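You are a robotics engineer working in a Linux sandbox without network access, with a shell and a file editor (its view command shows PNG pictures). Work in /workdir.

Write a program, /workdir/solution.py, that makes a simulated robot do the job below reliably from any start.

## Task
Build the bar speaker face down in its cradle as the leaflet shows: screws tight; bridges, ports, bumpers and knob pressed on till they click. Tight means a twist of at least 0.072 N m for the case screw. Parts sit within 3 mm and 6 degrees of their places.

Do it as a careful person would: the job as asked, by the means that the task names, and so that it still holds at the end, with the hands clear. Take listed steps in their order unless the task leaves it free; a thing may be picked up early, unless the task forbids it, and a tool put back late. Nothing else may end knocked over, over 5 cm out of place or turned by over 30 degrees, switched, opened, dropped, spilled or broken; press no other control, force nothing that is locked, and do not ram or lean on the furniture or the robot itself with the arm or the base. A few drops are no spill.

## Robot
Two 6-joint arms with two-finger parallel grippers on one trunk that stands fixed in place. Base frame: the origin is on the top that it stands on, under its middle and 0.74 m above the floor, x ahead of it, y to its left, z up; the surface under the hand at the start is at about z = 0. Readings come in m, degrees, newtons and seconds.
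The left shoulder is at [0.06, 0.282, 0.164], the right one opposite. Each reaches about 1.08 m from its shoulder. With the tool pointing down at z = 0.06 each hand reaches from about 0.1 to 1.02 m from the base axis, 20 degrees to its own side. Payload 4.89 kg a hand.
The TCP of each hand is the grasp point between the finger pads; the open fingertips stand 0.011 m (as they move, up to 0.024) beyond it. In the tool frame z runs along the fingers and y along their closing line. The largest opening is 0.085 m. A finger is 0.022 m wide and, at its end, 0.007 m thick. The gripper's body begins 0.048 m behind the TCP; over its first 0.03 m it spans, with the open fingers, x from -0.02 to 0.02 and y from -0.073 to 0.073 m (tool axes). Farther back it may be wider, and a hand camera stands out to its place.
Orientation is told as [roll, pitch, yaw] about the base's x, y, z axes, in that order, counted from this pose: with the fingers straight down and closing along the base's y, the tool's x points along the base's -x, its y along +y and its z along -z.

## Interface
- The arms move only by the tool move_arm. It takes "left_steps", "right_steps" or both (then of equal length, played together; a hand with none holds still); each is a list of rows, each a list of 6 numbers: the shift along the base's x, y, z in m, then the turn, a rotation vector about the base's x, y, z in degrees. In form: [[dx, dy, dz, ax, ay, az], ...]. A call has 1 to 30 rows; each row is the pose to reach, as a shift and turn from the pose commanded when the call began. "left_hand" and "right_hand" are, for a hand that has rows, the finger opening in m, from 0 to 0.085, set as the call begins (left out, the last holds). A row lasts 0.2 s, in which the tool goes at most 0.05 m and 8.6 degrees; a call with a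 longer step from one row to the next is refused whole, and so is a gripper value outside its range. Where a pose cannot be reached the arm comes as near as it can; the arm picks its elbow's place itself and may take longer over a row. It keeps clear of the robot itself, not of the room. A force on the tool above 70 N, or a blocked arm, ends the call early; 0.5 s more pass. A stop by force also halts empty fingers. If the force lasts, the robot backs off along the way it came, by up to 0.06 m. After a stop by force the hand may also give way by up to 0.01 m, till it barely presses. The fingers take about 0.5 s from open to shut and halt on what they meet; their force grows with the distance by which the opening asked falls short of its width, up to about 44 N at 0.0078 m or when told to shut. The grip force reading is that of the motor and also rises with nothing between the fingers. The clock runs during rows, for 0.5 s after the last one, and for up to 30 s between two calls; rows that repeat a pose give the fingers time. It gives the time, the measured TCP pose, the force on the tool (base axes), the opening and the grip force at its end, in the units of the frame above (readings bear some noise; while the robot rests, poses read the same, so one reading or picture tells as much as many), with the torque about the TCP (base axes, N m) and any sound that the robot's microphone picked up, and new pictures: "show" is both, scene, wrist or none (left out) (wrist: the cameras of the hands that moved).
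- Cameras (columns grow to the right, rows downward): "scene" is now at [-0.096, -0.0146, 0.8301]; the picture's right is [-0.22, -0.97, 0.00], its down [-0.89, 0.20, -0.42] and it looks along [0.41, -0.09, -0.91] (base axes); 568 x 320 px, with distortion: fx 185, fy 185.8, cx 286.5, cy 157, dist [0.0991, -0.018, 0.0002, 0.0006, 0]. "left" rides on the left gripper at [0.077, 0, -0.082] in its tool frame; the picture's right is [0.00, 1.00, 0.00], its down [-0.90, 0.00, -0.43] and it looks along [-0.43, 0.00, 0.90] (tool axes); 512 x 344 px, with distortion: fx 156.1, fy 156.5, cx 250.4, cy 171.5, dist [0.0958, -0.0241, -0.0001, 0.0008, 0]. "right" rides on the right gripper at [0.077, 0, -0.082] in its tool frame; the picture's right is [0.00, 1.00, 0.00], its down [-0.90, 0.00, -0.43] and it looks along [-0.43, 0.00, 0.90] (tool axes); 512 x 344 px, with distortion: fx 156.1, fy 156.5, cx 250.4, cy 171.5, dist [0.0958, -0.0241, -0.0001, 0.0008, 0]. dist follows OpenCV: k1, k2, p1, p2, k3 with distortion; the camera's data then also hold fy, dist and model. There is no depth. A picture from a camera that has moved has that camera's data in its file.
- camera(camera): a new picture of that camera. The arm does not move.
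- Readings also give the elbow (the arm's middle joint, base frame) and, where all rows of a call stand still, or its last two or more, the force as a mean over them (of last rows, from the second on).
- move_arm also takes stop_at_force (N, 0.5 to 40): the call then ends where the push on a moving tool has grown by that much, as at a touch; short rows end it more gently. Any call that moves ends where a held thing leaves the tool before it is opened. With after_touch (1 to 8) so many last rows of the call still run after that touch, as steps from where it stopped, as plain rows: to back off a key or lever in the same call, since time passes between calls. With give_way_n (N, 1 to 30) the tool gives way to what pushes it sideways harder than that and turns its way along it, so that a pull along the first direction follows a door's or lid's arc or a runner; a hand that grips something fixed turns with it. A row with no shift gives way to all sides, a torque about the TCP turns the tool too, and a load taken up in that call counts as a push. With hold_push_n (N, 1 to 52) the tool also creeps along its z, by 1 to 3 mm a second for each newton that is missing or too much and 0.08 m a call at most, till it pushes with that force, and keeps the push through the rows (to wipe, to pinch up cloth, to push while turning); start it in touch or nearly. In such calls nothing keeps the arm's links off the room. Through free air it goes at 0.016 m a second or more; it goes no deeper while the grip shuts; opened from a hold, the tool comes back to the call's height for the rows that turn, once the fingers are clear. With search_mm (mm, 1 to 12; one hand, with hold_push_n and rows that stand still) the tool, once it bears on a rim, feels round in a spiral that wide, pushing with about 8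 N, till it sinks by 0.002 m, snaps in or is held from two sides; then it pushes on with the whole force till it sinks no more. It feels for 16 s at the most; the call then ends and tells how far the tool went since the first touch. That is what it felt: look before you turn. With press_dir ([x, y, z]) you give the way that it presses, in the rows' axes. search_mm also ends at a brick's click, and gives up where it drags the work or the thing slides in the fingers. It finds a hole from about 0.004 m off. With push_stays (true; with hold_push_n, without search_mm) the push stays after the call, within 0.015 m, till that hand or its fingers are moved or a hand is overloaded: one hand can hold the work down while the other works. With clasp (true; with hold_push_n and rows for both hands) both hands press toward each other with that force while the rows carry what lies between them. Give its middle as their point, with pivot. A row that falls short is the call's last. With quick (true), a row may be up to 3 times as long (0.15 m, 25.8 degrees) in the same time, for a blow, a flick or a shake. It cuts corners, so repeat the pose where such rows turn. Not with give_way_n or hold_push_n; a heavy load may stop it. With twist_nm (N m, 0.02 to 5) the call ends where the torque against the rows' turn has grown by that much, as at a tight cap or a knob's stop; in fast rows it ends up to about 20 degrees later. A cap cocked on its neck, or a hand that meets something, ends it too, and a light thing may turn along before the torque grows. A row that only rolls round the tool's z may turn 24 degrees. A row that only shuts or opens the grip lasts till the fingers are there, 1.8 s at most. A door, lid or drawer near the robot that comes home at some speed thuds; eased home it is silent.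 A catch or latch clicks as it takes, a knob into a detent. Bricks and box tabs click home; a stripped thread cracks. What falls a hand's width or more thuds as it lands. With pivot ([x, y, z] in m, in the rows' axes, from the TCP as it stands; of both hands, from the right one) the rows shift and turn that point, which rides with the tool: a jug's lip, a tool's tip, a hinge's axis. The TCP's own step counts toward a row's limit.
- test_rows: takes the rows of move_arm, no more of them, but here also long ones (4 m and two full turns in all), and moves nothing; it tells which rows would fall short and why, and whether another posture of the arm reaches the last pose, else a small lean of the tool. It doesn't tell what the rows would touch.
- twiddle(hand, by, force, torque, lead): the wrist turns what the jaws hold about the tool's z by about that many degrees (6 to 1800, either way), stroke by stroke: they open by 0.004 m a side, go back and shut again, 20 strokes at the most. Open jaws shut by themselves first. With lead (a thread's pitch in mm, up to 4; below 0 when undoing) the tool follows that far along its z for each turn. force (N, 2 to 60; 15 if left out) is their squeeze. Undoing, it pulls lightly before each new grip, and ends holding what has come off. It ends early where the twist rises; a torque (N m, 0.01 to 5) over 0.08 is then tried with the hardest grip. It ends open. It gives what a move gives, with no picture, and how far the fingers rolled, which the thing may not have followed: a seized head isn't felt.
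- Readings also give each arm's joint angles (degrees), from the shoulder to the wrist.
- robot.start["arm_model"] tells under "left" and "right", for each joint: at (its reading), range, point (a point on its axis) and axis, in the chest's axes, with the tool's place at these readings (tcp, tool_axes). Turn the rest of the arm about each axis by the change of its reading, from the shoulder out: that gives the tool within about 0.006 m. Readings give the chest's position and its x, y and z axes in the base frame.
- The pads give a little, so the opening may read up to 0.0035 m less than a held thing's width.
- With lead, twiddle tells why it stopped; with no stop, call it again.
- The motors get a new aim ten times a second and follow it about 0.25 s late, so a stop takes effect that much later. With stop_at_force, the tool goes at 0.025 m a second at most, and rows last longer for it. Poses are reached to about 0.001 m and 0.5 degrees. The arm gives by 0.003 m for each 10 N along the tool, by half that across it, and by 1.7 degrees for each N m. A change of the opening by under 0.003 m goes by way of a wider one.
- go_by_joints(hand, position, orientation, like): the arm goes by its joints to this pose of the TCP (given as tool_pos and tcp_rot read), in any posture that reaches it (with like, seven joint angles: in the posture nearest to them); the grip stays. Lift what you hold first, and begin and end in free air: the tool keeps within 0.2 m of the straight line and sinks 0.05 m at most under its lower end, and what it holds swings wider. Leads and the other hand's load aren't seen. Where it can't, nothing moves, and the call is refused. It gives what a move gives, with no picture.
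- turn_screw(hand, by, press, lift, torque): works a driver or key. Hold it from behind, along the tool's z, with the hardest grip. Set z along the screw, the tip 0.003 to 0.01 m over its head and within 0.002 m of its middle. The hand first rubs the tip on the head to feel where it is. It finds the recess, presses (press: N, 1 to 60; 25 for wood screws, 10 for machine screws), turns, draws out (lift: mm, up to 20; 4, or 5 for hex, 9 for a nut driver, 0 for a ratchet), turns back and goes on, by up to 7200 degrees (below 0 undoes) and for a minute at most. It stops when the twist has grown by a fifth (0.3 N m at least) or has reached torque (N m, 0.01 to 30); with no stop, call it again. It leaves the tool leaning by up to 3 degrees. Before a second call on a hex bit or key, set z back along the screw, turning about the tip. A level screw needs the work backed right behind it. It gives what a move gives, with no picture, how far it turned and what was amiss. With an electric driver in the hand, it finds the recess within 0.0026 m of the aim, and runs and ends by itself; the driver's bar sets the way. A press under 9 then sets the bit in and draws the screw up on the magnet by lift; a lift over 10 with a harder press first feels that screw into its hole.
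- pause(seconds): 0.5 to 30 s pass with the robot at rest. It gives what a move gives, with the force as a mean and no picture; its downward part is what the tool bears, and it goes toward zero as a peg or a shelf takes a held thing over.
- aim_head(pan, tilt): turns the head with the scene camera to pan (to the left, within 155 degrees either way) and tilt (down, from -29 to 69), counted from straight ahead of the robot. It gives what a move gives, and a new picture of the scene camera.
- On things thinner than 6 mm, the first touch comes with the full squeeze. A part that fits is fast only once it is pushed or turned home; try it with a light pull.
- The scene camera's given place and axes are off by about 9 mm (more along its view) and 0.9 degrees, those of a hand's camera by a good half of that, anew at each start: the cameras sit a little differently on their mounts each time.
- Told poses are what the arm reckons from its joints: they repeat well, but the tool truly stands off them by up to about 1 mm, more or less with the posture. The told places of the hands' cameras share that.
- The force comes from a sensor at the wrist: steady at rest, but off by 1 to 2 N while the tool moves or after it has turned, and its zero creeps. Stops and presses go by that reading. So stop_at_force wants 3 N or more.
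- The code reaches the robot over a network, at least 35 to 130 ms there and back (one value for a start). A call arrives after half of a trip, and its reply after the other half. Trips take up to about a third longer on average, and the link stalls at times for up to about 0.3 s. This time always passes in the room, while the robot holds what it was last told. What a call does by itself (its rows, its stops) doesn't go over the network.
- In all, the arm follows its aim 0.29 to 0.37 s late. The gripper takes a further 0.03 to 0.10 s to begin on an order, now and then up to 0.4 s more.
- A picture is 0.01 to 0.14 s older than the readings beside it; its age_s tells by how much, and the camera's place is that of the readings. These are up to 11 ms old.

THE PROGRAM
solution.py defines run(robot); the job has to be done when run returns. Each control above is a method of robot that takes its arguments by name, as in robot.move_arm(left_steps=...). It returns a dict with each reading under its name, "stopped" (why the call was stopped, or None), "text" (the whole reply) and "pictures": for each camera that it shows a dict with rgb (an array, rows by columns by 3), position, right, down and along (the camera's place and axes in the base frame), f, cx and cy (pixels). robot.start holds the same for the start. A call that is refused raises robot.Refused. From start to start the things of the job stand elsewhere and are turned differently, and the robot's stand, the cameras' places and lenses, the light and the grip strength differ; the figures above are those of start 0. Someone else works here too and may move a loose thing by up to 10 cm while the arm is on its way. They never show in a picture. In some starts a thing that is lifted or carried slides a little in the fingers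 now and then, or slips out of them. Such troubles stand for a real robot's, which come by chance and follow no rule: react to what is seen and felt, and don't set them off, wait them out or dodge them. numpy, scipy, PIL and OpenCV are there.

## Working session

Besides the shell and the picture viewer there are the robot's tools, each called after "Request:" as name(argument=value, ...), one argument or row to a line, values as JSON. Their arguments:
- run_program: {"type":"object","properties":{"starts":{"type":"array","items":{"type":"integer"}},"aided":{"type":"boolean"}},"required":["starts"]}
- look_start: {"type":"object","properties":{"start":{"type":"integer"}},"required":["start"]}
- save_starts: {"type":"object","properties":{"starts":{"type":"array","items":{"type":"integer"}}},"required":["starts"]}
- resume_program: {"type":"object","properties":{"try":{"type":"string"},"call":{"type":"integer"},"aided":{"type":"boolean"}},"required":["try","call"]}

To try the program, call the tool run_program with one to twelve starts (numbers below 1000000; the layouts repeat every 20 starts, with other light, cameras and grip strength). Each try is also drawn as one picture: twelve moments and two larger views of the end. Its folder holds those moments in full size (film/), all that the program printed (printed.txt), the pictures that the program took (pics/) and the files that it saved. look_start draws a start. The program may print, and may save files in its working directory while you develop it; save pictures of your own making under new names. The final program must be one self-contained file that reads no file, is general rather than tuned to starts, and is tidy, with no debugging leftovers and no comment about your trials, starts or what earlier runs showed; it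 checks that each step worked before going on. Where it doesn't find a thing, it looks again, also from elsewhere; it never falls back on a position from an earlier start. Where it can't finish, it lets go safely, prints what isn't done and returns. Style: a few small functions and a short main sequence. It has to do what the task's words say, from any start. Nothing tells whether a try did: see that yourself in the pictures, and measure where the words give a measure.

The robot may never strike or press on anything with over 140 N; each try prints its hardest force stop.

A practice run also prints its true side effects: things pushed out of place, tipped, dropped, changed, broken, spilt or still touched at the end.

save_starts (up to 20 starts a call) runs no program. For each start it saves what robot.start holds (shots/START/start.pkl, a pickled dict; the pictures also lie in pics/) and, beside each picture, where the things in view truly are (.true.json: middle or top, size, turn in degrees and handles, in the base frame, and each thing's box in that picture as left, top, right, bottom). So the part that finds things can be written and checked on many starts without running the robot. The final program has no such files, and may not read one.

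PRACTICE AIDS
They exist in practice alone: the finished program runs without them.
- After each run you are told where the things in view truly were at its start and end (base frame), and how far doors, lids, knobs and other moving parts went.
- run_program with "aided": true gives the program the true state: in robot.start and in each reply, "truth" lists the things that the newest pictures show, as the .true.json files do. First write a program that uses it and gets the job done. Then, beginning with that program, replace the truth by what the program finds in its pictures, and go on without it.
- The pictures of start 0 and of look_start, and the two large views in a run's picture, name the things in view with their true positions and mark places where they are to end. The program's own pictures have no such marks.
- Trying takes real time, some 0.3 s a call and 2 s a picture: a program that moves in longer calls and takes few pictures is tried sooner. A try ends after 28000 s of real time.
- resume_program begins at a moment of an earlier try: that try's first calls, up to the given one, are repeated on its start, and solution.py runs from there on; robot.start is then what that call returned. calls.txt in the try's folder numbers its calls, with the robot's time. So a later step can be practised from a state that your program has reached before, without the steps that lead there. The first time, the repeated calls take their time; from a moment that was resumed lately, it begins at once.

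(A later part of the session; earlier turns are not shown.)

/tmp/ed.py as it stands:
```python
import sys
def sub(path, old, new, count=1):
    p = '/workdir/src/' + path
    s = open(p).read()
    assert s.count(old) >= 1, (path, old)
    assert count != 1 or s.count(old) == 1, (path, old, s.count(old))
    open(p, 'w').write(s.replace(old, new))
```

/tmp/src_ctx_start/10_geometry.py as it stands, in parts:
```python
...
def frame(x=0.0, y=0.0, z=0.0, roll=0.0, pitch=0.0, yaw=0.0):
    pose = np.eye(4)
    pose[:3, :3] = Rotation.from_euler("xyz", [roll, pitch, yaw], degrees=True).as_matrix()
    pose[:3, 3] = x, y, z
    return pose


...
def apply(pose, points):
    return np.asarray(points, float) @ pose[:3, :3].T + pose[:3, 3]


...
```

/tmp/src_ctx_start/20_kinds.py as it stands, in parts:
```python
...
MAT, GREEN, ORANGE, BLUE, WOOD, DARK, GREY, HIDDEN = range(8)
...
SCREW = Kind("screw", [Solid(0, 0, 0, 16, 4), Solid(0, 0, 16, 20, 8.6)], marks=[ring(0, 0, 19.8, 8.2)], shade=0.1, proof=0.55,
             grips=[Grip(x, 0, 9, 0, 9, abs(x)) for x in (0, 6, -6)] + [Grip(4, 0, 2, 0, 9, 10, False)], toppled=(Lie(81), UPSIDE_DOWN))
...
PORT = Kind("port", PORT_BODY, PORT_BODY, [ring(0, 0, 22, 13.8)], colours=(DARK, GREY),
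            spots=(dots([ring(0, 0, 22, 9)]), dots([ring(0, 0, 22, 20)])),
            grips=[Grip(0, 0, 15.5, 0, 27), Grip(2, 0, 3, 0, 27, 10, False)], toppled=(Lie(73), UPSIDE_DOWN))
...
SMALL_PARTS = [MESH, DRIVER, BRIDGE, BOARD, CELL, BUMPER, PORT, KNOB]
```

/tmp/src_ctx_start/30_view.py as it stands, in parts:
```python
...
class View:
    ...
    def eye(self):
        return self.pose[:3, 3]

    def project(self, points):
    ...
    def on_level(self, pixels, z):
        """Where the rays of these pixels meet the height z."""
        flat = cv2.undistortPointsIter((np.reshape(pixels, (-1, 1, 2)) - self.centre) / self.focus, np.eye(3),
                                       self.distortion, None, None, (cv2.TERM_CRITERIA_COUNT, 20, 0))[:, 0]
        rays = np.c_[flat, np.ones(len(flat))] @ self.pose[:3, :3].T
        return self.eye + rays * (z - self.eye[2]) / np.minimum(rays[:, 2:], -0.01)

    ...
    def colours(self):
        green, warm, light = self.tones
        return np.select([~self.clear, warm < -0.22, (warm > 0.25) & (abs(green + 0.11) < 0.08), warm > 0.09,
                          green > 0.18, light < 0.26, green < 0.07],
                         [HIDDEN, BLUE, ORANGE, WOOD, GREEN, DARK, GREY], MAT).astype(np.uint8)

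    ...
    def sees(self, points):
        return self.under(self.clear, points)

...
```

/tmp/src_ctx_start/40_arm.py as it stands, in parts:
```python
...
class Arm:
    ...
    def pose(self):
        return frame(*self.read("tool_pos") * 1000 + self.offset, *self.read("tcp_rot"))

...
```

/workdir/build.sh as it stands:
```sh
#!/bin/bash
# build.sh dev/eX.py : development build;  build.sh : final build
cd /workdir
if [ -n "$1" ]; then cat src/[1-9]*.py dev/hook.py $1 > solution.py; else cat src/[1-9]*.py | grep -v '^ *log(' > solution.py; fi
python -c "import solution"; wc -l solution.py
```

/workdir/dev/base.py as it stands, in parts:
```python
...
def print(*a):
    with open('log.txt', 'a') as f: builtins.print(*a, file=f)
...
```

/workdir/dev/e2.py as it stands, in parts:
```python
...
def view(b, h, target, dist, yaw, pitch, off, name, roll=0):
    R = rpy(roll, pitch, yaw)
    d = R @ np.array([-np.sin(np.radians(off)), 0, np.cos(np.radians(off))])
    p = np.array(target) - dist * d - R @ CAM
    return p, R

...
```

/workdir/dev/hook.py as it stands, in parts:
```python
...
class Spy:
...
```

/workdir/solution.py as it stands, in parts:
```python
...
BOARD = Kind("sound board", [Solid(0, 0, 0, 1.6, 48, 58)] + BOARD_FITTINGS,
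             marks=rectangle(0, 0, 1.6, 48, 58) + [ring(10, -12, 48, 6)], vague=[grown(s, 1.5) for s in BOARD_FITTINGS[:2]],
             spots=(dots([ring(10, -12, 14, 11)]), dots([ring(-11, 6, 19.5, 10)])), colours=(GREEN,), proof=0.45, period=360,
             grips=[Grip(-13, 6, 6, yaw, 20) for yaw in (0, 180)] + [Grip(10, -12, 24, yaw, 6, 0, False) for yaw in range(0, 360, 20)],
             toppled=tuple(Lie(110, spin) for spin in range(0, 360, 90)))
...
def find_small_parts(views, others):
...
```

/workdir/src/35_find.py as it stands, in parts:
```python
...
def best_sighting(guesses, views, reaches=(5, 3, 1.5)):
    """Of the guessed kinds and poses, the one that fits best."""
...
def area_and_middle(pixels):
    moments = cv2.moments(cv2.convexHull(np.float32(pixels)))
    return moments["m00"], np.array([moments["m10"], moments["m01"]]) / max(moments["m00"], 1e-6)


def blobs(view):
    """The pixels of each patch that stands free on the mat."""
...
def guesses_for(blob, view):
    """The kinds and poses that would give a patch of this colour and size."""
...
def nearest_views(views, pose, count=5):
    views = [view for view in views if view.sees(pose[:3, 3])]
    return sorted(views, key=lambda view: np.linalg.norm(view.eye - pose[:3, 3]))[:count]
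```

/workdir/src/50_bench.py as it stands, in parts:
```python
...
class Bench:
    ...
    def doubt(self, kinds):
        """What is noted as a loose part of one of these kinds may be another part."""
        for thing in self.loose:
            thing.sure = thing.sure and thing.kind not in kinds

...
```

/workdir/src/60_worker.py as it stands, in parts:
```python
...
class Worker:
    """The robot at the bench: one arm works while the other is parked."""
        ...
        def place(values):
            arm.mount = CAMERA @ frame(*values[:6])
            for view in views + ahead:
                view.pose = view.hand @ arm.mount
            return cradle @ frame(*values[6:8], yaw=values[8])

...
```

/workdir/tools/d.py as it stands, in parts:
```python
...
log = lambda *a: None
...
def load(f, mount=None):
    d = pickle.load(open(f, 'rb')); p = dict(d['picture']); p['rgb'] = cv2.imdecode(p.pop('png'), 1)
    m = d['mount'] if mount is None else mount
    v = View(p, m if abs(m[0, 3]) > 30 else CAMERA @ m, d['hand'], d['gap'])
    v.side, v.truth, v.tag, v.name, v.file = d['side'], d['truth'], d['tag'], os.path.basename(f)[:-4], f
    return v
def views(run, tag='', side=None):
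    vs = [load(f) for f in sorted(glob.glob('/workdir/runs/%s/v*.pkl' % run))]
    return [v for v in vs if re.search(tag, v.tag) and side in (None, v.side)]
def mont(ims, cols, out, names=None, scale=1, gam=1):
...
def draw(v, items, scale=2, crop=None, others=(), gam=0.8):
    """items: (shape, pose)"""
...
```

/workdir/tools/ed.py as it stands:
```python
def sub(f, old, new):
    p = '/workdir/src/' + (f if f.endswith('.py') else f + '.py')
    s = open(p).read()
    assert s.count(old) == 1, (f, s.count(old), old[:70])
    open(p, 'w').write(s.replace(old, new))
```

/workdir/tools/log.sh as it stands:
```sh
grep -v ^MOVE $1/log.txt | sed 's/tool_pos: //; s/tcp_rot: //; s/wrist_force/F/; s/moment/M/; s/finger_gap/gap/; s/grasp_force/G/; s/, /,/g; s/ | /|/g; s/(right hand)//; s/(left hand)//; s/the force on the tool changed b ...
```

```bash
cd /workdir/tools; cat > t.py <<'E'
from d import *
for f in ['034_start157/state_105.pk','034_start158/state_106.pk','038_start169/state_105.pk','038_start177/state_105.pk','044_start229/state_107.pk','044_start237/state_107.pk']:
    s=pickle.load(open('/workdir/runs/'+f,'rb'))
    print(f,[(n,p[:2,3].round().astype(int).tolist()) for n,p in s['loose'] if n in ('screw','driver')])
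    os.system('grep -hE "identify|survey|TROUBLE|hold (mesh|driver|screw|sound)" /workdir/runs/%s/log.txt | cut -c1-110'%f.split('/')[0])
E
python t.py
```

```text
[127 188s] survey for mesh disc left 0
[139 205s] identify mesh disc [ 89. 100.   3.] 4 score 1.37 [ 88.6 101.4   3. ] tilt 0
[141 210s] hold mesh disc [ 89. 101.] left cost 2.7 [  0. -75.] True
[161 238s] survey for mesh disc left 0
[161 238s] survey for mesh disc left 12
[200 279s] identify mesh disc [191. 428.   3.] 5 score 1.44 [191.1 428.2   3. ] tilt 0
[202 283s] hold mesh disc [191. 428.] left cost 32.1 [45. -1.] False
[218 309s] hold mesh disc [424. 180.] left cost 2.9 [ -0. -15.] True
[230 323s] TROUBLE INJECTED
[255 360s] identify mesh disc [408. 150.   3.] 4 score 1.10 [408.9 150.3   3. ] tilt 0
[257 364s] hold mesh disc [409. 150.] left cost 3.0 [ -0. -15.] True
[280 398s] hold driver [418. 346.] left cost 2.5 [-0.  6.] True
[302 430s] hold driver [388. 268.] left cost 2.4 [-0. -1.] True
[314 443s] TROUBLE INJECTED
[339 477s] identify driver [381. 205.   3.] 4 score 1.57 [381.1 205.6   3. ] tilt 0
[341 485s] hold driver [381. 206.] left cost 2.6 [  0. -15.] True
[408 589s] hold sound board [352. 427.] left cost 2.5 [ -0. -24.] True
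[442 637s] TROUBLE INJECTED
[467 668s] identify cell pack [305. 261.  14.] 4 score 1.05 [303.3 260.4  11.2] tilt 7
[520 764s] hold screw [ 377. -187.] right cost 3.1 [-0. 60.] True
[546 807s] hold screw [ 220. -455.] right cost 8.8 [32. 15.] True
[570 844s] hold screw [168. -59.] right cost 2.6 [-0. 45.] True
[598 887s] hold screw [  36. -214.] right cost 6.2 [20. 90.] True
[620 923s] identify screw [  17. -212.   18.] 3 score 1.19 [  16.8 -212.    18. ] tilt 0
[620 923s] TROUBLE the screw is not where it was
[622 927s] hold screw [  17. -212.] right cost 6.1 [20. 75.] True
[690 1036s] TROUBLE INJECTED
[707 1064s] identify bumper [684. 228.  21.] 2 score 1.35 [691.9 217.1   8.5] tilt 0
[728 1087s] identify bumper [691. 225.  11.] 2 score 1.38 [691.9 217.2   8.5] tilt 0
[728 1087s] survey for bumper left 0
[728 1087s] survey for bumper left 12
[754 1119s] survey for bumper right 12
[782 1159s] survey for bumper left 7
[804 1190s] survey for bumper right 7
[826 1222s] TROUBLE no bumper was found
[826 1222s] survey for bumper right 0
[826 1222s] survey for bumper right 12
[850 1246s] survey for bumper left 12
[878 1285s] survey for bumper right 7
[900 1316s] survey for bumper left 7
[922 1346s] TROUBLE no bumper was found
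[922 1346s] survey for bumper left 0
[922 1346s] survey for bumper left 12
[946 1370s] survey for bumper right 12
[974 1407s] survey for bumper left 7
[996 1437s] survey for bumper right 7
[1018 1466s] TROUBLE no bumper was found
[1052 1522s] TROUBLE INJECTED
[1077 1557s] identify port [373. 144.  12.] 4 score 1.24 [374.4 143.5   4. ] tilt 180
[1117 1617s] identify port [424. 230.  12.] 4 score 1.22 [424.4 228.8   4. ] tilt 180
[1157 1679s] identify port [420. 213.  18.] 4 score 1.05 [424.2 219.9  13.7] tilt 73
[1197 1742s] identify port [425. 228.  18.] 4 score 1.27 [424.8 228.1  18. ] tilt 0
[1214 1768s] TROUBLE the port did not go in
[1250 1817s] TROUBLE the port does not sit in its place
[1308 1909s] TROUBLE the port did not go in
[1331 1941s] TROUBLE the port did not go in
[1365 1991s] identify port [421. 223.  18.] 4 score 1.12 [415.1 227.6  13.7] tilt 73
[1365 1991s] TROUBLE the port is not where it was
[1379 2010s] TROUBLE INJECTED
[1403 2048s] identify port [519. 226.  13.] 3 score 1.21 [518.4 226.3   4. ] tilt 180
[1403 2048s] TROUBLE the port is out of reach
[118 167s] TROUBLE the left arm stopped: stopped in row 9 (left hand): the held thing left the tool; the comma
[153 211s] survey for mesh disc left 0
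[165 224s] identify mesh disc [ 95. 148.   3.] 4 score 1.41 [ 93.4 149.5   3. ] tilt 0
[167 229s] hold mesh disc [ 93. 149.] left cost 1.9 [ -0. -60.] True
[187 255s] survey for mesh disc left 0
[196 264s] identify mesh disc [111. 236.   3.] 3 score 1.48 [109.1 237.5   3. ] tilt 0
[202 280s] hold mesh disc [109. 237.] right cost 6.4 [ 0. 75.] True
[212 291s] TROUBLE the right arm stopped: stopped in row 10 (right hand): the held thing left the tool; the co
[237 323s] identify mesh disc [248.  12.  33.] 4 score 0.55 [253.4  10.9   3. ] tilt 0
[263 361s] identify mesh disc [241.  23.  45.] 4 score 0.49 [241.2   5.    3. ] tilt 0
[263 361s] survey for mesh disc right 0
[263 361s] survey for mesh disc right 12
[299 400s] identify mesh disc [245.   0.  47.] 4 score 0.54 [239.7  10.8   3. ] tilt 0
[311 418s] identify mesh disc [ 350. -378.   43.] 4 score 0.20 [ 351.3 -377.    40.9] tilt 8
[323 436s] identify mesh disc [ 360. -499.   19.] 4 score 0.72 [ 358.9 -510.9    3. ] tilt 0
[335 453s] identify mesh disc [ 456. -500.    9.] 4 score 0.30 [ 455.6 -499.8    3. ] tilt 0
[348 472s] identify mesh disc [ 499. -496.    7.] 4 score 0.22 [ 476.8 -498.1    3. ] tilt 0
[348 472s] survey for mesh disc left 12
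[391 526s] identify mesh disc [224.  12.  16.] 4 score 0.45 [245.4   8.8   3. ] tilt 0
[391 526s] survey for mesh disc right 7
[425 574s] identify mesh disc [ 348. -375.   43.] 4 score 0.20 [ 357.8 -375.4   41.3] tilt 10
[437 590s] identify mesh disc [238.   5.  33.] 4 score 0.47 [239.3   5.6   3. ] tilt 0
[449 608s] identify mesh disc [ 501. -496.    6.] 4 score 0.25 [ 478.5 -499.1    3. ] tilt 0
[463 627s] identify mesh disc [ 458. -500.    9.] 4 score 0.29 [ 459.3 -500.8    3. ] tilt 0
[475 643s] identify mesh disc [ 368. -499.   18.] 4 score 0.73 [ 358.8 -510.9    3. ] tilt 0
[475 643s] survey for mesh disc left 7
[497 672s] TROUBLE no mesh disc was found
[497 672s] survey for mesh disc left 0
[497 672s] survey for mesh disc left 12
[524 699s] survey for mesh disc right 12
[564 754s] identify mesh disc [245.  -0.  46.] 4 score 0.56 [239.6   7.5   3. ] tilt 0
[576 772s] identify mesh disc [ 349. -378.   43.] 4 score 0.19 [ 354.1 -374.8   46.9] tilt 12
[588 789s] identify mesh disc [ 360. -499.   19.] 4 score 0.72 [ 359.3 -510.5    3. ] tilt 0
[600 807s] identify mesh disc [ 453. -500.    9.] 4 score 0.29 [ 459.4 -500.7    3. ] tilt 0
[613 826s] identify mesh disc [ 496. -496.    6.] 4 score 0.24 [ 477.  -498.1    3. ] tilt 0
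[613 826s] survey for mesh disc left 7
[635 854s] survey for mesh disc right 7
[669 903s] identify mesh disc [ 352. -374.   42.] 4 score 0.19 [ 358.9 -375.2   41.7] tilt 4
[681 918s] identify mesh disc [238.   3.  31.] 4 score 0.46 [239.6   5.3   3. ] tilt 0
[693 936s] identify mesh disc [ 470. -499.    8.] 4 score 0.29 [ 471.6 -498.3    3. ] tilt 0
[705 953s] identify mesh disc [ 424. -503.   11.] 4 score 0.43 [ 387.5 -506.     3. ] tilt 0
[717 969s] identify mesh disc [ 367. -499.   19.] 4 score 0.73 [ 358.5 -510.9    3. ] tilt 0
[717 969s] TROUBLE no mesh disc was found
[717 969s] survey for mesh disc right 0
[717 969s] survey for mesh disc right 12
[753 1010s] identify mesh disc [245.  -0.  47.] 4 score 0.51 [240.   9.   3.] tilt 0
[765 1028s] identify mesh disc [ 353. -377.   42.] 4 score 0.21 [ 353.6 -376.6   40. ] tilt 5
[777 1045s] identify mesh disc [ 357. -499.   19.] 4 score 0.72 [ 359.9 -510.8    3. ] tilt 0
[789 1063s] identify mesh disc [ 466. -499.    9.] 4 score 0.30 [ 466.4 -499.1    3. ] tilt 0
[801 1079s] identify mesh disc [ 424. -504.   12.] 4 score 0.44 [ 387.7 -505.8    3. ] tilt 0
[801 1079s] survey for mesh disc left 12
[844 1131s] identify mesh disc [224.  12.  15.] 4 score 0.44 [244.9   7.8   3. ] tilt 0
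[844 1131s] survey for mesh disc right 7
[878 1178s] identify mesh disc [ 348. -375.   42.] 4 score 0.17 [ 354.8 -375.3    3. ] tilt 0
[890 1194s] identify mesh disc [238.   4.  34.] 4 score 0.47 [239.9   5.9   3. ] tilt 0
[902 1212s] identify mesh disc [ 464. -499.    9.] 4 score 0.29 [ 469.2 -498.7    3. ] tilt 0
[914 1229s] identify mesh disc [ 421. -504.   13.] 4 score 0.55 [ 380.3 -506.     3. ] tilt 0
[926 1245s] identify mesh disc [ 365. -500.   20.] 4 score 0.71 [ 359.5 -511.3    3. ] tilt 0
[926 1245s] survey for mesh disc left 7
[948 1275s] TROUBLE no mesh disc was found
[950 1280s] hold driver [221. 417.] left cost 28.8 [ 32. -35.] False
[966 1304s] hold driver [424.  60.] left cost 3.4 [ -0. -30.] True
[981 1335s] TROUBLE the driver did not go in
[985 1340s] TROUBLE INJECTED
[1010 1376s] identify driver [386.  54.   3.] 4 score 1.32 [386.2  54.6   3. ] tilt 0
[1012 1384s] hold driver [386.  55.] left cost 3.3 [ -0. -29.] True
[1027 1418s] TROUBLE the driver did not go in
[1035 1429s] hold driver [424.  59.] left cost 3.4 [ -0. -30.] True
[1050 1457s] TROUBLE the driver did not go in
[1058 1469s] hold driver [423.  60.] left cost 3.4 [ -0. -30.] True
[1070 1482s] TROUBLE INJECTED
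[1095 1512s] identify driver [264. -19.  25.] 4 score 0.84 [250.1  -7.7  25.3] tilt 120
[1097 1519s] hold driver [253.  -8.] left cost 139.1 [32.  1.] False
[1128 1552s] identify driver [252.  -5.  49.] 4 score 0.82 [228.9  -3.2  25.3] tilt 120
[1128 1552s] TROUBLE the driver is not where it was
[1130 1559s] hold driver [226.  -3.] left cost 139.7 [60.  3.] False
[1161 1592s] identify driver [239.  -7.  42.] 4 score 0.80 [239.   -4.3   3. ] tilt 0
[1173 1611s] identify driver [260. 112.   6.] 4 score 0.23 [260.6 109.    3. ] tilt 0
[1173 1611s] TROUBLE the driver is not where it was
[1176 1620s] hold driver [151.  16.] left cost 3.9 [  -0. -150.] True
[1201 1654s] TROUBLE the driver does not sit in its place
[1253 1726s] hold sound board [410. 252.] left cost 3.3 [ -0. -72.] True
[1265 1739s] TROUBLE INJECTED
[1290 1774s] identify sound board [412. 200.   1.] 4 score 1.06 [413.  200.2   0.8] tilt 0
[1292 1782s] hold sound board [413. 200.] left cost 3.4 [  0. -75.] True
[1307 1816s] TROUBLE the sound board did not go in
[1315 1828s] hold sound board [401. 228.] left cost 2.6 [-0. -0.] True
[1330 1863s] TROUBLE the sound board did not go in
[1338 1876s] hold sound board [401. 228.] left cost 2.6 [-0. -0.] True
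[1353 1911s] TROUBLE the sound board did not go in
[1373 1939s] TROUBLE INJECTED
[1398 1971s] identify cell pack [340. 211.  15.] 4 score 1.17 [342.7 210.7   9.5] tilt 0
[1415 2003s] TROUBLE the cell pack did not go in
[1467 2103s] TROUBLE the rear shell did not go in
[129 184s] hold mesh disc [349. 328.] left cost 2.0 [-0. 11.] True
[157 225s] hold mesh disc [146.  57.] left cost 3.4 [ -0. -28.] True
[185 268s] hold driver [196. 536.] left cost 28.8 [32. 42.] False
[201 294s] hold driver [424. 228.] left cost 2.8 [ -0. -15.] True
[223 326s] hold driver [382. 608.] left cost 2.6 [-0. 58.] True
[304 447s] survey for sound board left 0
[304 447s] survey for sound board left 12
[343 486s] identify sound board  [226. 455.   6.] 5 score 1.03 [201.  450.1   0.3] tilt 1
[345 511s] hold sound board [201. 450.] left cost 33.5 [46. 13.] False
[361 536s] hold sound board [424. 228.] left cost 2.7 [-0. -0.] True
[433 648s] hold screw [ 370. -129.] right cost 3.1 [-0.  0.] True
[502 796s] hold screw [398. -98.] right cost 3.1 [-0. 30.] True
[583 974s] hold screw [ 465. -148.] right cost 3.3 [-0. 15.] True
[657 1136s] hold screw [  86. -190.] right cost 6.0 [20. 45.] True
[127 175s] survey for mesh disc left 0
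[139 191s] identify mesh disc  [ 89. 100.   3.] 4 score 0.98 [ 87.9 101.2   3. ] tilt 0
[141 198s] hold mesh disc [ 88. 101.] left cost 2.9 [ -0. -75.] True
[167 233s] survey for mesh disc left 0
[167 233s] survey for mesh disc left 12
[206 273s] identify mesh disc  [190. 428.   3.] 5 score 0.46 [190.1 428.3   3. ] tilt 0
[208 279s] hold mesh disc [190. 428.] left cost 32.5 [45. -0.] False
[224 304s] hold mesh disc [424. 180.] left cost 2.9 [ -0. -15.] True
[252 344s] hold driver [417. 346.] left cost 2.5 [-0. 14.] True
[274 374s] hold driver [387. 268.] left cost 2.4 [-0. -3.] True
[306 414s] identify driver  [430. 340.   3.] 4 score 0.87 [430.8 340.2   3. ] tilt 0
[306 414s] TROUBLE the driver is not where it was
[308 422s] hold driver [431. 340.] left cost 2.6 [-0. 15.] True
[374 518s] hold sound board [351. 428.] left cost 2.5 [ -0. -23.] True
[460 647s] hold screw [ 378. -186.] right cost 3.4 [-0. 90.] True
[531 793s] hold screw [ 219. -452.] right cost 8.8 [32. 15.] True
[605 951s] hold screw [167. -60.] right cost 2.6 [-0. 45.] True
[681 1098s] hold screw [  33. -213.] right cost 6.5 [ 20. 135.] True
[700 1126s] identify screw  [  16. -212.   18.] 3 score 0.34 [  16.1 -212.3   18. ] tilt 0
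[700 1126s] TROUBLE the screw is not where it was
[702 1131s] hold screw [  16. -212.] right cost 6.1 [20. 75.] True
[120 178s] TROUBLE INJECTED
[156 235s] hold mesh disc [349. 328.] left cost 2.0 [-0. 10.] True
[173 261s] TROUBLE INJECTED
[198 296s] identify mesh disc  [283. 178.  25.] 4 score 0.49 [279.3 190.   25.8] tilt 22
[200 305s] hold mesh disc [278. 190.] left cost 43.0 [18. 43.] False
[232 347s] identify mesh disc  [279. 180.  27.] 4 score 0.55 [280.3 188.2  25.5] tilt 21
[232 347s] TROUBLE the mesh disc is not where it was
[236 361s] hold mesh disc [279. 188.] left cost 36.5 [  20. -129.] False
[268 406s] identify mesh disc  [281. 182.  29.] 4 score 0.54 [283.9 185.5  24.2] tilt 19
[268 406s] TROUBLE the mesh disc is not where it was
[272 420s] hold mesh disc [283. 186.] left cost 31.6 [ -15. -148.] False
[304 464s] identify mesh disc  [281. 185.  29.] 4 score 0.49 [281.7 187.9  24. ] tilt 17
[304 464s] TROUBLE the mesh disc is not where it was
[306 474s] hold mesh disc [146.  57.] left cost 3.6 [ -0. -28.] True
[323 498s] TROUBLE INJECTED
[348 528s] identify mesh disc  [183.  31.   3.] 4 score 0.94 [183.2  31.2   3. ] tilt 0
[350 535s] hold mesh disc [183.  31.] left cost 3.0 [ -0. -30.] True
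[377 581s] hold driver [381. 609.] left cost 2.5 [-0. 52.] True
[388 596s] TROUBLE INJECTED
[415 635s] identify driver  [338. 425.  17.] 4 score 0.94 [337.3 421.8   3. ] tilt 0
[417 643s] hold driver [337. 422.] left cost 1.9 [-0. 34.] True
[430 680s] TROUBLE the driver did not go in
[439 694s] hold driver [424. 228.] left cost 2.8 [ -0. -15.] True
[452 730s] TROUBLE the driver did not go in
[461 745s] hold driver [425. 228.] left cost 2.8 [ -0. -15.] True
[474 781s] TROUBLE the driver did not go in
[483 795s] hold driver [424. 228.] left cost 2.8 [ -0. -15.] True
[515 846s] TROUBLE INJECTED
[542 885s] identify bridge  [377. 357.   4.] 4 score 0.87 [377.  357.5   4. ] tilt 0
[578 941s] identify bridge  [377. 358.   4.] 4 score 0.84 [377.1 357.3   4. ] tilt 0
[578 941s] TROUBLE the bridge is not where it was
[607 992s] identify bridge  [322. 387.   4.] 4 score 0.88 [321.6 386.9   4. ] tilt 0
[607 992s] TROUBLE the bridge is not where it was
[665 1097s] survey for sound board left 0
[680 1115s] identify sound board  [201. 450.   1.] 5 score 1.00 [200.7 450.9   0.8] tilt 0
[682 1143s] hold sound board [201. 451.] left cost 33.9 [45. 13.] False
[693 1158s] TROUBLE INJECTED
[712 1184s] identify sound board  [287. 393.   1.] 3 score 1.12 [286.8 392.8   0.8] tilt 0
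[714 1206s] hold sound board [287. 393.] left cost 26.5 [-18. 104.] False
[730 1230s] hold sound board [424. 228.] left cost 2.9 [-0. -0.] True
[748 1259s] survey for cell pack left 0
[763 1279s] identify cell pack  [100. 144.   9.] 4 score 1.20 [100.  143.4   9.5] tilt 0
[776 1304s] TROUBLE INJECTED
[806 1356s] identify cell pack  [195.  57.  25.] 4 score 1.01 [195.8  54.2  18.5] tilt 90
[847 1430s] identify cell pack  [425. 228.  22.] 4 score 0.97 [425.4 228.7  18.5] tilt 90
[889 1512s] identify cell pack  [424. 228.  10.] 4 score 1.14 [424.3 228.1   9.5] tilt 0
[935 1605s] hold screw [ 371. -128.] right cost 7.4 [-18. -45.] True
[961 1650s] hold screw [398. -97.] right cost 8.1 [-0. 75.] True
[972 1668s] TROUBLE INJECTED
[999 1707s] identify screw  [362. -95.  18.] 4 score 0.74 [363.1 -95.8  18. ] tilt 0
[1001 1717s] hold screw [363. -96.] right cost 10.2 [-0.  5.] True
[1025 1761s] hold screw [ 466. -151.] right cost 3.3 [-0. 15.] True
[1048 1799s] hold screw [  86. -191.] right cost 6.0 [20. 45.] True
[1059 1818s] TROUBLE INJECTED
[1088 1869s] identify screw  [144. -87.  18.] 4 score 0.74 [143.4 -88.   18. ] tilt 0
[1090 1876s] hold screw [143. -88.] right cost 2.7 [-0. 87.] True
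[1191 2053s] TROUBLE INJECTED
[1218 2093s] identify port  [173. 225.  18.] 4 score 0.64 [173.2 224.8  18. ] tilt 0
[1256 2164s] TROUBLE INJECTED
[1281 2196s] identify port  [383. 321.  18.] 4 score 0.76 [382.3 326.1   4. ] tilt 180
[1324 2272s] identify port  [431. 243.  18.] 4 score 0.70 [427.  236.8  13.7] tilt 73
[1364 2342s] identify port  [424. 228.  18.] 4 score 0.74 [424.1 228.3  18. ] tilt 0
[1398 2398s] TROUBLE INJECTED
[1423 2426s] identify knob  [301.  44.  66.] 4 score -0.65 [275.5  20.9  70.7] tilt 90
[1435 2453s] identify knob  [277.  46.  65.] 4 score 0.04 [290.4  61.   80.4] tilt 0
[120 165s] TROUBLE INJECTED
[153 214s] survey for mesh disc left 0
[153 214s] survey for mesh disc left 12
[190 255s] identify mesh disc  [ 94. 107.   9.] 4 score 0.67 [ 88.6 101.    3. ] tilt 0
[192 268s] hold mesh disc [ 89. 101.] left cost 3.3 [ -0. -85.] True
[209 290s] TROUBLE INJECTED
[234 322s] identify mesh disc  [ 83. 104.   3.] 4 score 0.70 [ 82.5 104.9   3. ] tilt 0
[236 330s] hold mesh disc [ 82. 105.] left cost 2.5 [ -0. -86.] True
[260 365s] survey for mesh disc left 0
[276 383s] identify mesh disc  [191. 428.   3.] 5 score 0.35 [190.6 428.7   3. ] tilt 0
[278 390s] hold mesh disc [191. 429.] left cost 32.8 [45. -5.] False
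[294 417s] hold mesh disc [424. 180.] left cost 2.9 [ -0. -15.] True
[321 460s] hold driver [417. 347.] left cost 2.5 [-0. 15.] True
[332 475s] TROUBLE INJECTED
[359 509s] hold driver [388. 268.] left cost 2.5 [-0.  2.] True
[372 542s] TROUBLE the driver did not go in
[381 556s] hold driver [424. 205.] left cost 2.9 [ -0. -15.] True
[394 580s] TROUBLE the driver did not go in
[403 595s] hold driver [424. 203.] left cost 2.9 [ -0. -15.] True
[416 628s] TROUBLE the driver did not go in
[425 642s] hold driver [424. 204.] left cost 2.9 [ -0. -15.] True
[436 654s] TROUBLE INJECTED
[461 690s] identify driver  [423. 203.   3.] 4 score 0.83 [423.3 202.9   3. ] tilt 0
[463 699s] hold driver [423. 203.] left cost 2.9 [ -0. -16.] True
[495 746s] TROUBLE INJECTED
[524 788s] identify bridge  [509. 367.   4.] 4 score 0.88 [509.2 367.4   4. ] tilt 0
[566 863s] hold sound board [352. 428.] left cost 2.5 [ -0. -23.] True
[596 900s] identify sound board  [400. 428.   3.] 4 score 0.97 [404.9 399.5   0.8] tilt 0
[596 900s] TROUBLE the sound board is not where it was
[598 925s] hold sound board [405. 399.] left cost 2.8 [ -0. -27.] True
[609 939s] TROUBLE INJECTED
[634 972s] identify sound board  [408. 177.   1.] 4 score 1.09 [408.7 177.    0.8] tilt 0
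[636 996s] hold sound board [409. 177.] left cost 3.8 [-0. 73.] True
[668 1045s] TROUBLE INJECTED
[693 1071s] identify cell pack  [211. 281.  10.] 4 score 1.14 [211.7 281.    9.5] tilt 0
[731 1144s] TROUBLE INJECTED
[766 1198s] hold screw [ 377. -185.] right cost 2.6 [-0. 15.] True
[777 1212s] TROUBLE INJECTED
[802 1245s] identify screw  [281. 104.  62.] 4 score 0.05 [280.   88.1  63. ] tilt 78
[804 1254s] hold screw [282. 106.] right cost 69.2 [ 3. 84.] False
[842 1310s] identify screw  [ 400. -225.    6.] 4 score 0.29 [ 401.4 -227.6    4.8] tilt 81
[844 1319s] hold screw [ 401. -210.] right cost 15.0 [ 60. -88.] True
[869 1361s] hold screw [ 221. -454.] right cost 8.8 [32. 15.] True
[892 1396s] hold screw [169. -60.] right cost 2.6 [-0. 60.] True
[919 1450s] hold screw [  18. -212.] left cost 14.0 [ -18. -165.] True
[930 1463s] TROUBLE INJECTED
[952 1493s] identify screw  [176. -44.  18.] 4 score 0.11 [179.2 -25.8   4.8] tilt 81
[956 1504s] hold screw [194. -16.] left cost 69.1 [  -0. -147.] False
[989 1543s] identify screw  [191. -17.   7.] 4 score 0.36 [192.5 -17.1   4.8] tilt 81
[989 1543s] TROUBLE the screw is not where it was
[991 1549s] hold screw [177. -26.] left cost 73.3 [-18.  32.] False
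[1029 1601s] identify screw  [424. 230.   6.] 4 score 0.46 [427.  231.6   4.8] tilt 81
[1031 1609s] hold screw [418. 216.] left cost 15.7 [60. 61.] True
[1065 1658s] TROUBLE INJECTED
[1091 1693s] identify bumper  [171. 143.   8.] 4 score 0.98 [171.7 142.3   8.5] tilt 0
[1238 1912s] TROUBLE INJECTED
[1265 1946s] identify knob  [428. 371.   7.] 4 score 0.53 [427.6 370.5   7. ] tilt 0
034_start157/state_105.pk [('driver', [418, 346]), ('driver', [388, 268]), ('driver', [192, 428]), ('screw', [377, -187]), ('screw', [220, -455]), ('screw', [168, -59]), ('screw', [36, -214])]
034_start158/state_106.pk [('driver', [221, 417]), ('driver', [151, 16]), ('screw', [196, -567]), ('screw', [192, -276]), ('screw', [146, -86]), ('screw', [652, 244]), ('screw', [88, -254])]
038_start169/state_105.pk [('driver', [196, 536]), ('driver', [382, 608]), ('screw', [370, -129]), ('screw', [398, -98]), ('screw', [465, -148]), ('screw', [86, -190]), ('screw', [169, 435])]
038_start177/state_105.pk [('driver', [417, 346]), ('driver', [387, 268]), ('driver', [190, 429]), ('screw', [378, -186]), ('screw', [219, -452]), ('screw', [167, -60]), ('screw', [33, -213])]
044_start229/state_107.pk [('driver', [381, 609]), ('driver', [195, 536]), ('screw', [371, -128]), ('screw', [398, -97]), ('screw', [466, -151]), ('screw', [86, -191]), ('screw', [168, 436])]
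044_start237/state_107.pk [('driver', [417, 347]), ('driver', [388, 268]), ('screw', [377, -185]), ('screw', [221, -454]), ('screw', [169, -60]), ('screw', [18, -212]), ('screw', [36, -214])]
```

```bash
cd /workdir; cat > dev/e42.py <<'E'
_ready = Worker.get_ready
def get_ready(w):
    _ready(w)
    log('NOTED', [(t.kind.name, t.pose[:2, 3].round(), bool(t.sure)) for t in w.bench.loose])
    far = [t for t in w.bench.loose if t.kind in (PORT, SCREW) and t.pose[0, 3] > 640]
    if far:
        far[0].kind, far[0].sure = SCREW, True
        log('INJECTED false screw')
    else:
        w.bench.doubt(SMALL_PARTS + [SCREW]); log('INJECTED doubt')
Worker.get_ready = get_ready
_run = run
def run(robot):
    try: _run(Spy(robot))
    except Exception: log('CRASH', traceback.format_exc()); print('CRASH')
E
./build.sh dev/e42.py
```

```text
1930 solution.py
```

Request:
run_program(
  starts=[318,301],
)

```text
start 318: the program ran to its end; ended at 1984 s after 1150 calls; force stops 0; side effects: none; picture: runs/050_start318/film.png
truly, at the start (base frame, m): front housing middle [0.436, -0.088, 0.022], turned -91.0 degrees; steel mesh disc middle [0.093, 0.149, 0.003], turned 112.0 degrees; bar driver middle [0.15, 0.016, 0.012], turned 10.0 degrees; steel mesh disc middle [0.109, 0.237, 0.003], turned -89.0 degrees; bar driver middle [0.221, 0.417, 0.012], turned -136.0 degrees; blue cell pack middle [0.389, 0.389, 0.01], turned -107.0 degrees; sound board middle [0.41, 0.251, 0.024], turned -72.0 degrees; rear shell middle [0.369, -0.374, 0.019], turned 7.0 degrees; driver bridge middle [0.314, 0.223, 0.004], turned -60.0 degrees; driver bridge middle [0.566, 0.252, 0.004], turned -22.0 degrees; rubber bumper middle [0.292, 0.301, 0.006], turned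 60.0 degrees; bass port middle [0.652, 0.243, 0.011], turned 32.0 degrees; rubber bumper middle [0.476, 0.222, 0.006], turned 50.0 degrees; ribbed knob middle [0.424, 0.153, 0.008], turned -76.0 degrees; leaflet middle [0.618, -0.052, 0.133], turned -88.0 degrees
truly, at the end (base frame, m): front housing middle [0.291, -0.08, 0.034], turned -90.0 degrees; sound board middle [0.291, -0.117, 0.045], turned -90.0 degrees; rear shell middle [0.291, -0.079, 0.055], turned -90.0 degrees; case screw middle [0.256, -0.24, 0.052], turned -161.0 degrees; case screw middle [0.326, 0.08, 0.052], turned -92.0 degrees; bass port middle [0.316, -0.001, 0.055], turned -15.0 degrees; rubber bumper middle [0.292, -0.201, 0.064], turned 9.0 degrees; bass port middle [0.316, -0.157, 0.055], turned 23.0 degrees; rubber bumper middle [0.291, 0.043, 0.064], turned 9.0 degrees; ribbed knob middle [0.279, -0.127, 0.067], turned -95.0 degrees; medium coil middle [0.28, -0.975, 0.011], turned -90.0 degrees
A screw is down and withstands 0.18 N m.
A screw is down and withstands 0.18 N m.
A screw is down and withstands 0.18 N m.
A screw is down and withstands 0.18 N m.
The speaker is built.

start 301: the program ran to its end; ended at 1906 s after 1045 calls; force stops 0; side effects: none; picture: runs/050_start301/film.png
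truly, at the start (base frame, m): front housing middle [0.447, -0.067, 0.022], turned -90.0 degrees; steel mesh disc middle [0.148, 0.169, 0.003], turned 139.0 degrees; bar driver middle [0.346, 0.443, 0.012], turned -96.0 degrees; steel mesh disc middle [0.132, 0.285, 0.003], turned -19.0 degrees; bar driver middle [0.657, 0.248, 0.012], turned 95.0 degrees; blue cell pack middle [0.298, 0.197, 0.01], turned 84.0 degrees; sound board middle [0.368, 0.212, 0.024], turned -11.0 degrees; rear shell middle [0.37, -0.37, 0.019], turned 0.0 degrees; driver bridge middle [0.473, 0.177, 0.004], turned 129.0 degrees; driver bridge middle [0.217, 0.196, 0.004], turned -85.0 degrees; case screw middle [0.318, -0.483, 0.01], turned -7.0 degrees; bass port middle [0.232, 0.324, 0.011], turned 102.0 degrees; rubber bumper middle [0.384, 0.311, 0.006], turned 11.0 degrees; bass port middle [0.136, 0.031, 0.011], turned -107.0 degrees; rubber bumper middle [0.334, 0.338, 0.006], turned 109.0 degrees; ribbed knob middle [0.536, 0.263, 0.008], turned -14.0 degrees
truly, at the end (base frame, m): front housing middle [0.289, -0.08, 0.034], turned -90.0 degrees; sound board middle [0.29, -0.118, 0.045], turned -90.0 degrees; rear shell middle [0.29, -0.08, 0.055], turned -90.0 degrees; case screw middle [0.325, 0.08, 0.052], turned 167.0 degrees; case screw middle [0.254, -0.24, 0.052], turned -69.0 degrees; bass port middle [0.314, -0.158, 0.055], turned 22.0 degrees; rubber bumper middle [0.29, 0.042, 0.064], turned -37.0 degrees; bass port middle [0.315, -0.002, 0.055], turned 22.0 degrees; rubber bumper middle [0.289, -0.202, 0.064], turned 54.0 degrees; ribbed knob middle [0.278, -0.128, 0.067], turned -62.0 degrees; medium coil middle [0.28, -0.975, 0.011], turned -90.0 degrees
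A screw is down and withstands 0.13 N m.
A screw is down and withstands 0.14 N m.
A screw is down and withstands 0.13 N m.
A screw is down and withstands 0.18 N m.
The speaker is built.
```

```bash
cd /workdir; ./build.sh; for s in 318 301; do cat runs/050_start$s/printed.txt; grep -hE "NOTED" runs/050_start$s/log.txt | sed 's/array//g; s/[][().,]//g; s/  */ /g'; grep -hE "INJ|identify|survey.* [1-9][0-9]*$|TROUBLE|CRASH" runs/050_start$s/log.txt | cut -c1-100; done
```

```text
1825 solution.py
A screw is down and withstands 0.18 N m.
A screw is down and withstands 0.18 N m.
A screw is down and withstands 0.18 N m.
A screw is down and withstands 0.18 N m.
The speaker is built.
114 155s NOTED 'front housing' 436 -87 True 'rear shell' 369 -374 True 'sound board' 411 251 True 'bridge' 567 252 True 'cell pack' 390 390 True 'port' 142 315 True 'driver' 151 15 True 'driver' 223 417 True 'bumper' 477 222 True 'bridge' 315 224 True 'bumper' 293 301 True 'knob' 424 154 True 'mesh disc' 111 237 False 'driver' 364 -508 False 'driver' 99 150 False 'screw' 652 247 True 'screw' 195 -567 True 'screw' 193 -275 True 'screw' 146 -87 True 'screw' 90 -255 True
[114 155s] INJECTED false screw
[144 206s] identify mesh disc  [111. 237.   3.] 3 score 0.56 [110.1 237.2   3. ] tilt 0
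[174 266s] survey for mesh disc right 14
[217 313s] identify mesh disc  [280.   0.  93.] 4 score -1.40 [299.6  12.3  80.4] tilt 49
[229 332s] identify mesh disc  [ 354. -375.   41.] 4 score -0.58 [ 357.3 -382.4   40.1] tilt 0
[243 355s] identify mesh disc  [ 474. -498.    9.] 4 score -0.43 [ 463.1 -500.8   27.4] tilt 83
[255 374s] identify mesh disc  [ 426. -504.   11.] 4 score -0.48 [ 442.5 -504.3   27.4] tilt 85
[267 394s] identify mesh disc AS driver [ 359. -507.   22.] 4 score -0.11 [ 339.9 -512.4    3. ] til
[267 394s] survey for mesh disc left 14
[313 458s] identify mesh disc  [ 92. 167.  15.] 4 score 0.61 [ 93.7 149.    3. ] tilt 0
[330 492s] TROUBLE the left arm stopped: stopped in row 10 (left hand): the held thing left the tool
[355 525s] identify mesh disc  [173. -48.   3.] 4 score 0.63 [172.7 -49.    3. ] tilt 0
[364 546s] TROUBLE the mesh disc lies upside down
[427 618s] identify mesh disc  [423.  34.   3.] 4 score 0.52 [423.8  33.2   3. ] tilt 0
[976 1710s] TROUBLE the left arm stopped: stopped in row 5 (left hand): the held thing left the tool
[995 1734s] identify port  [172. 270.  18.] 3 score 0.53 [179.6 268.4   4. ] tilt 180
[1035 1795s] identify port  [386. 219.  18.] 4 score 0.74 [391.1 224.9  13.7] tilt 73
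[1075 1857s] identify port  [401. 228.  18.] 4 score 0.58 [401. 228.  18.] tilt 0
[1105 1907s] identify port  [652. 243.  18.] 3 score 0.54 [652.6 243.9  18. ] tilt 0
A screw is down and withstands 0.13 N m.
A screw is down and withstands 0.14 N m.
A screw is down and withstands 0.13 N m.
A screw is down and withstands 0.18 N m.
The speaker is built.
114 159s NOTED 'front housing' 447 -67 True 'rear shell' 370 -370 True 'port' 136 31 True 'driver' 346 443 True 'sound board' 368 212 True 'driver' 655 248 True 'cell pack' 298 197 True 'port' 232 324 True 'bridge' 217 196 True 'bridge' 473 177 True 'knob' 536 263 True 'bumper' 333 339 True 'bumper' 384 310 True 'mesh disc' 132 285 True 'mesh disc' 149 169 False 'screw' 319 -483 True 'screw' 190 -124 True 'screw' 201 -181 True
[114 159s] INJECTED doubt
[147 212s] identify mesh disc  [149. 169.   3.] 4 score 0.78 [148.5 169.7   3. ] tilt 0
[183 270s] identify mesh disc  [132. 285.   3.] 3 score 0.63 [132.  285.2   3. ] tilt 0
[231 358s] identify driver  [655. 248.   3.] 3 score 0.90 [656.  248.1   3. ] tilt 0
[272 433s] identify driver  [346. 443.   3.] 4 score 0.90 [346.5 442.8   3. ] tilt 0
[287 478s] TROUBLE the driver did not go in
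[327 535s] identify bridge  [217. 196.   4.] 4 score 0.87 [217.5 196.4   4. ] tilt 0
[359 591s] identify bridge  [473. 177.   4.] 4 score 0.89 [473. 177.   4.] tilt 0
[391 647s] identify sound board  [368. 212.   1.] 4 score 1.06 [367.7 211.7   0.8] tilt 0
[424 714s] identify cell pack  [298. 197.  10.] 4 score 1.12 [298.1 196.7   9.5] tilt 0
[481 821s] identify screw  [ 190. -124.   18.] 4 score 0.67 [ 189.5 -123.5   18. ] tilt 0
[569 1007s] identify screw  [ 201. -181.   18.] 4 score 0.52 [ 200.5 -180.    18. ] tilt 0
[648 1172s] identify screw  [ 319. -483.   18.] 4 score 0.76 [ 318.8 -483.6   18. ] tilt 0
[728 1358s] survey for screw right 14
[773 1409s] identify screw  [ 240. -211.   74.] 4 score -0.33 [ 244.5 -204.4    4.8] tilt 81
[785 1422s] identify screw  [  12. -295.   18.] 4 score 0.40 [  11. -295.   18.] tilt 0
[878 1614s] identify bumper  [384. 310.   8.] 4 score 0.98 [384.1 310.8   8.5] tilt 0
[917 1683s] identify bumper  [333. 339.   8.] 4 score 0.96 [333.7 338.5   8.5] tilt 0
[950 1733s] identify port  [136.  31.  18.] 4 score 0.56 [136.   31.4  18. ] tilt 0
[980 1782s] identify port  [232. 323.  18.] 3 score 0.54 [231.8 323.8  18. ] tilt 0
[1017 1849s] identify knob  [536. 263.   7.] 4 score 0.61 [535.6 263.5   7. ] tilt 0
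```

```bash
cd /workdir/tools; cat > t.py <<'E'
from d import *
vs=[v for v in views('050_start318') if int(v.name[1:])<=114]
port=np.array([652,243,11.]); ims=[]
for v in vs[-3:]:
    print(v.name,v.eye.round(),v.sees(port))
    u=v.project(port)
    for b in blobs(v):
        if np.linalg.norm(b.mean(0)-u)<15:
            print('  blob',len(b),np.bincount(v.colours[b[:,1],b[:,0]]),[(k.name,round(best_sighting([(k,p)],[v]).score,2)) for k,p in guesses_for(b,v)])
            area,_=area_and_middle(b); print('  ratio',area/area_and_middle(v.project(apply(frame(652,243),PORT.points)))[0])
    print('  fit',best_sighting([(PORT,frame(652,243))],[v]).score)
    ims.append(draw(v,[],4,(port,36)))
    pal=np.array([(0,160,0),(0,255,0),(255,128,0),(0,0,255),(200,160,90),(0,0,0),(160,160,160),(255,0,255)],np.float32)
    rgb=v.rgb; c=v.colours; v.rgb=pal[c]; ims.append(draw(v,[],4,(port,36))); v.rgb=rgb
sv=[v for v in vs if v.eye[2]>235]
near=nearest_views(sv,frame(652,243),3); print([v.name for v in near],best_sighting([(PORT,frame(652,243))],near,(3,1.5)).score)
mont(ims[2:],4,'a')
E
python t.py
```

```text
v0108 [432. 385. 272.] True
  fit 1.062712
v0111 [393. 295. 233.] True
  blob 56 [ 0  0  0  0  0 56] []
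  ratio 0.3178249819908779
  fit 0.9666667
v0114 [409. 198. 272.] True
  fit 1.016418
['v0114', 'v0108', 'v0013'] 0.83827394
```

View /workdir/v/a.png

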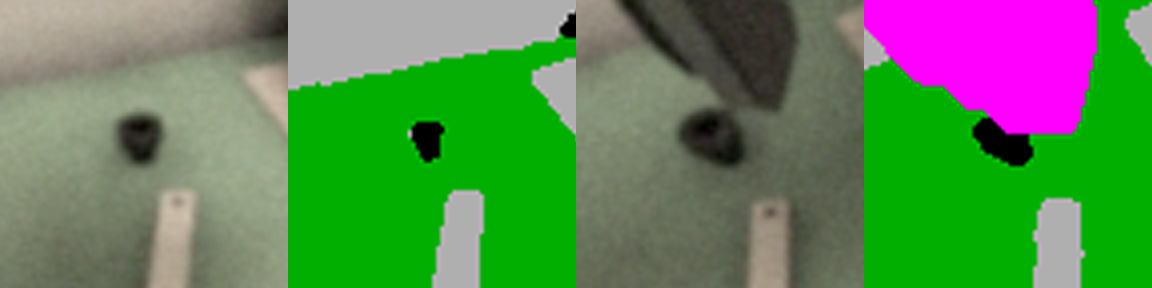

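```bash
cd /workdir/tools; cat > t.py <<'E'
from inner import *
from multiprocessing import Pool
def extra(v):
    for blob in blobs(v):
        dark=np.mean(v.colours[blob[:,1],blob[:,0]]==DARK)
        if dark>0.7:
            area,middle=area_and_middle(blob); place=v.on_level(middle,8)[0]; pose=frame(*place[:2])
            e,em=area_and_middle(v.project(apply(pose,PORT.points)))
            if 0.2<area/e<=0.5: yield area/e,dark,frame(*place-v.on_level(em,8)[0])@pose
def one(run):
    try: vs=[load(f) for f in sorted(glob.glob(run+'/v*.pkl')) if int(f[-8:-4])<=115]
    except Exception: return []
    vs=[v for v in vs if v.eye[2]>232 and int(v.name[1:])>13]; out=[]
    for v in vs:
        for ratio,dark,pose in extra(v):
            s=best_sighting([(PORT,pose)],[v])
            if s.score>0.35 and abs(pose[1,3])<800 and 0<pose[0,3]<740:
                s3=best_sighting([(PORT,s.pose)],nearest_views(vs,s.pose,3),(3,1.5))
                if s3.score>0.4: out.append((int(run.split('start')[1])%20,run[-3:],s3.pose[:2,3].round().astype(int).tolist(),round(ratio,2),round(float(s3.score),2)))
    return out
if __name__=='__main__':
    ports={}
    for f in glob.glob('/workdir/runs/0[2-5]*/state_*.pk'):
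        s=pickle.load(open(f,'rb'))
        if s['step']==0: ports.setdefault(int(f.split('start')[1].split('/')[0])%20,[]).extend((n,p[:2,3]) for n,p in s['loose'])
    runs=[r for r in sorted(glob.glob('/workdir/runs/0[3-5]*')) if glob.glob(r+'/v00*.pkl')]
    print(len(runs))
    with Pool(2) as p: res=sum(p.map(one,runs),[])
    good=0
    for r in sorted(res):
        n,q=min(ports[r[0]],key=lambda x:np.linalg.norm(x[1]-r[2])+5*(x[0]!='port')); dist=np.linalg.norm(q-r[2])
        if n=='port' and dist<10: good+=1
        else: print(r,n,int(dist))
    print('true ports',good)
E
time timeout 500 python t.py
```

```text
72
true ports 5
real	0m32.221s
user	0m53.942s
sys	0m1.898s
```

```bash
cd /workdir/tools; cat > p.py <<'E'
from ed import sub
sub('35_find','''    place = view.on_level(middle, 8)[0]
    for kind in SMALL_PARTS:
        if np.isin(view.colours[blob[:, 1], blob[:, 0]], kind.colours).mean()''','''    place, colours = view.on_level(middle, 8)[0], view.colours[blob[:, 1], blob[:, 0]]
    least = {BOARD: 0.3, PORT: 0.2 if np.mean(colours == DARK) > 0.7 else 0.5}      # their rims blend with the mat
    for kind in SMALL_PARTS:
        if np.isin(colours, kind.colours).mean()''')
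sub('35_find','''if (0.3 if kind is BOARD else 0.5) < area''','''if least.get(kind, 0.5) < area''')
E
python p.py; cat > t.py <<'E'
from d import *
vs=[v for v in views('050_start318') if 100<int(v.name[1:])<=114]
print([(t.kind.name,t.pose[:2,3].round().tolist(),bool(t.sure)) for t in find_small_parts(vs,[]) if t.pose[0,3]>500])
E
python t.py; cd ..; ./build.sh; cp solution.py dev/final_v2.py; md5sum solution.py; grep -c 'log(' solution.py; grep -n '[^.]log(' solution.py
```

```text
[('bridge', [567.0, 252.0], True), ('port', [654.0, 242.0], True)]
1826 solution.py
b4fe14d25458d3545e1ad689f671e510  solution.py
4
```

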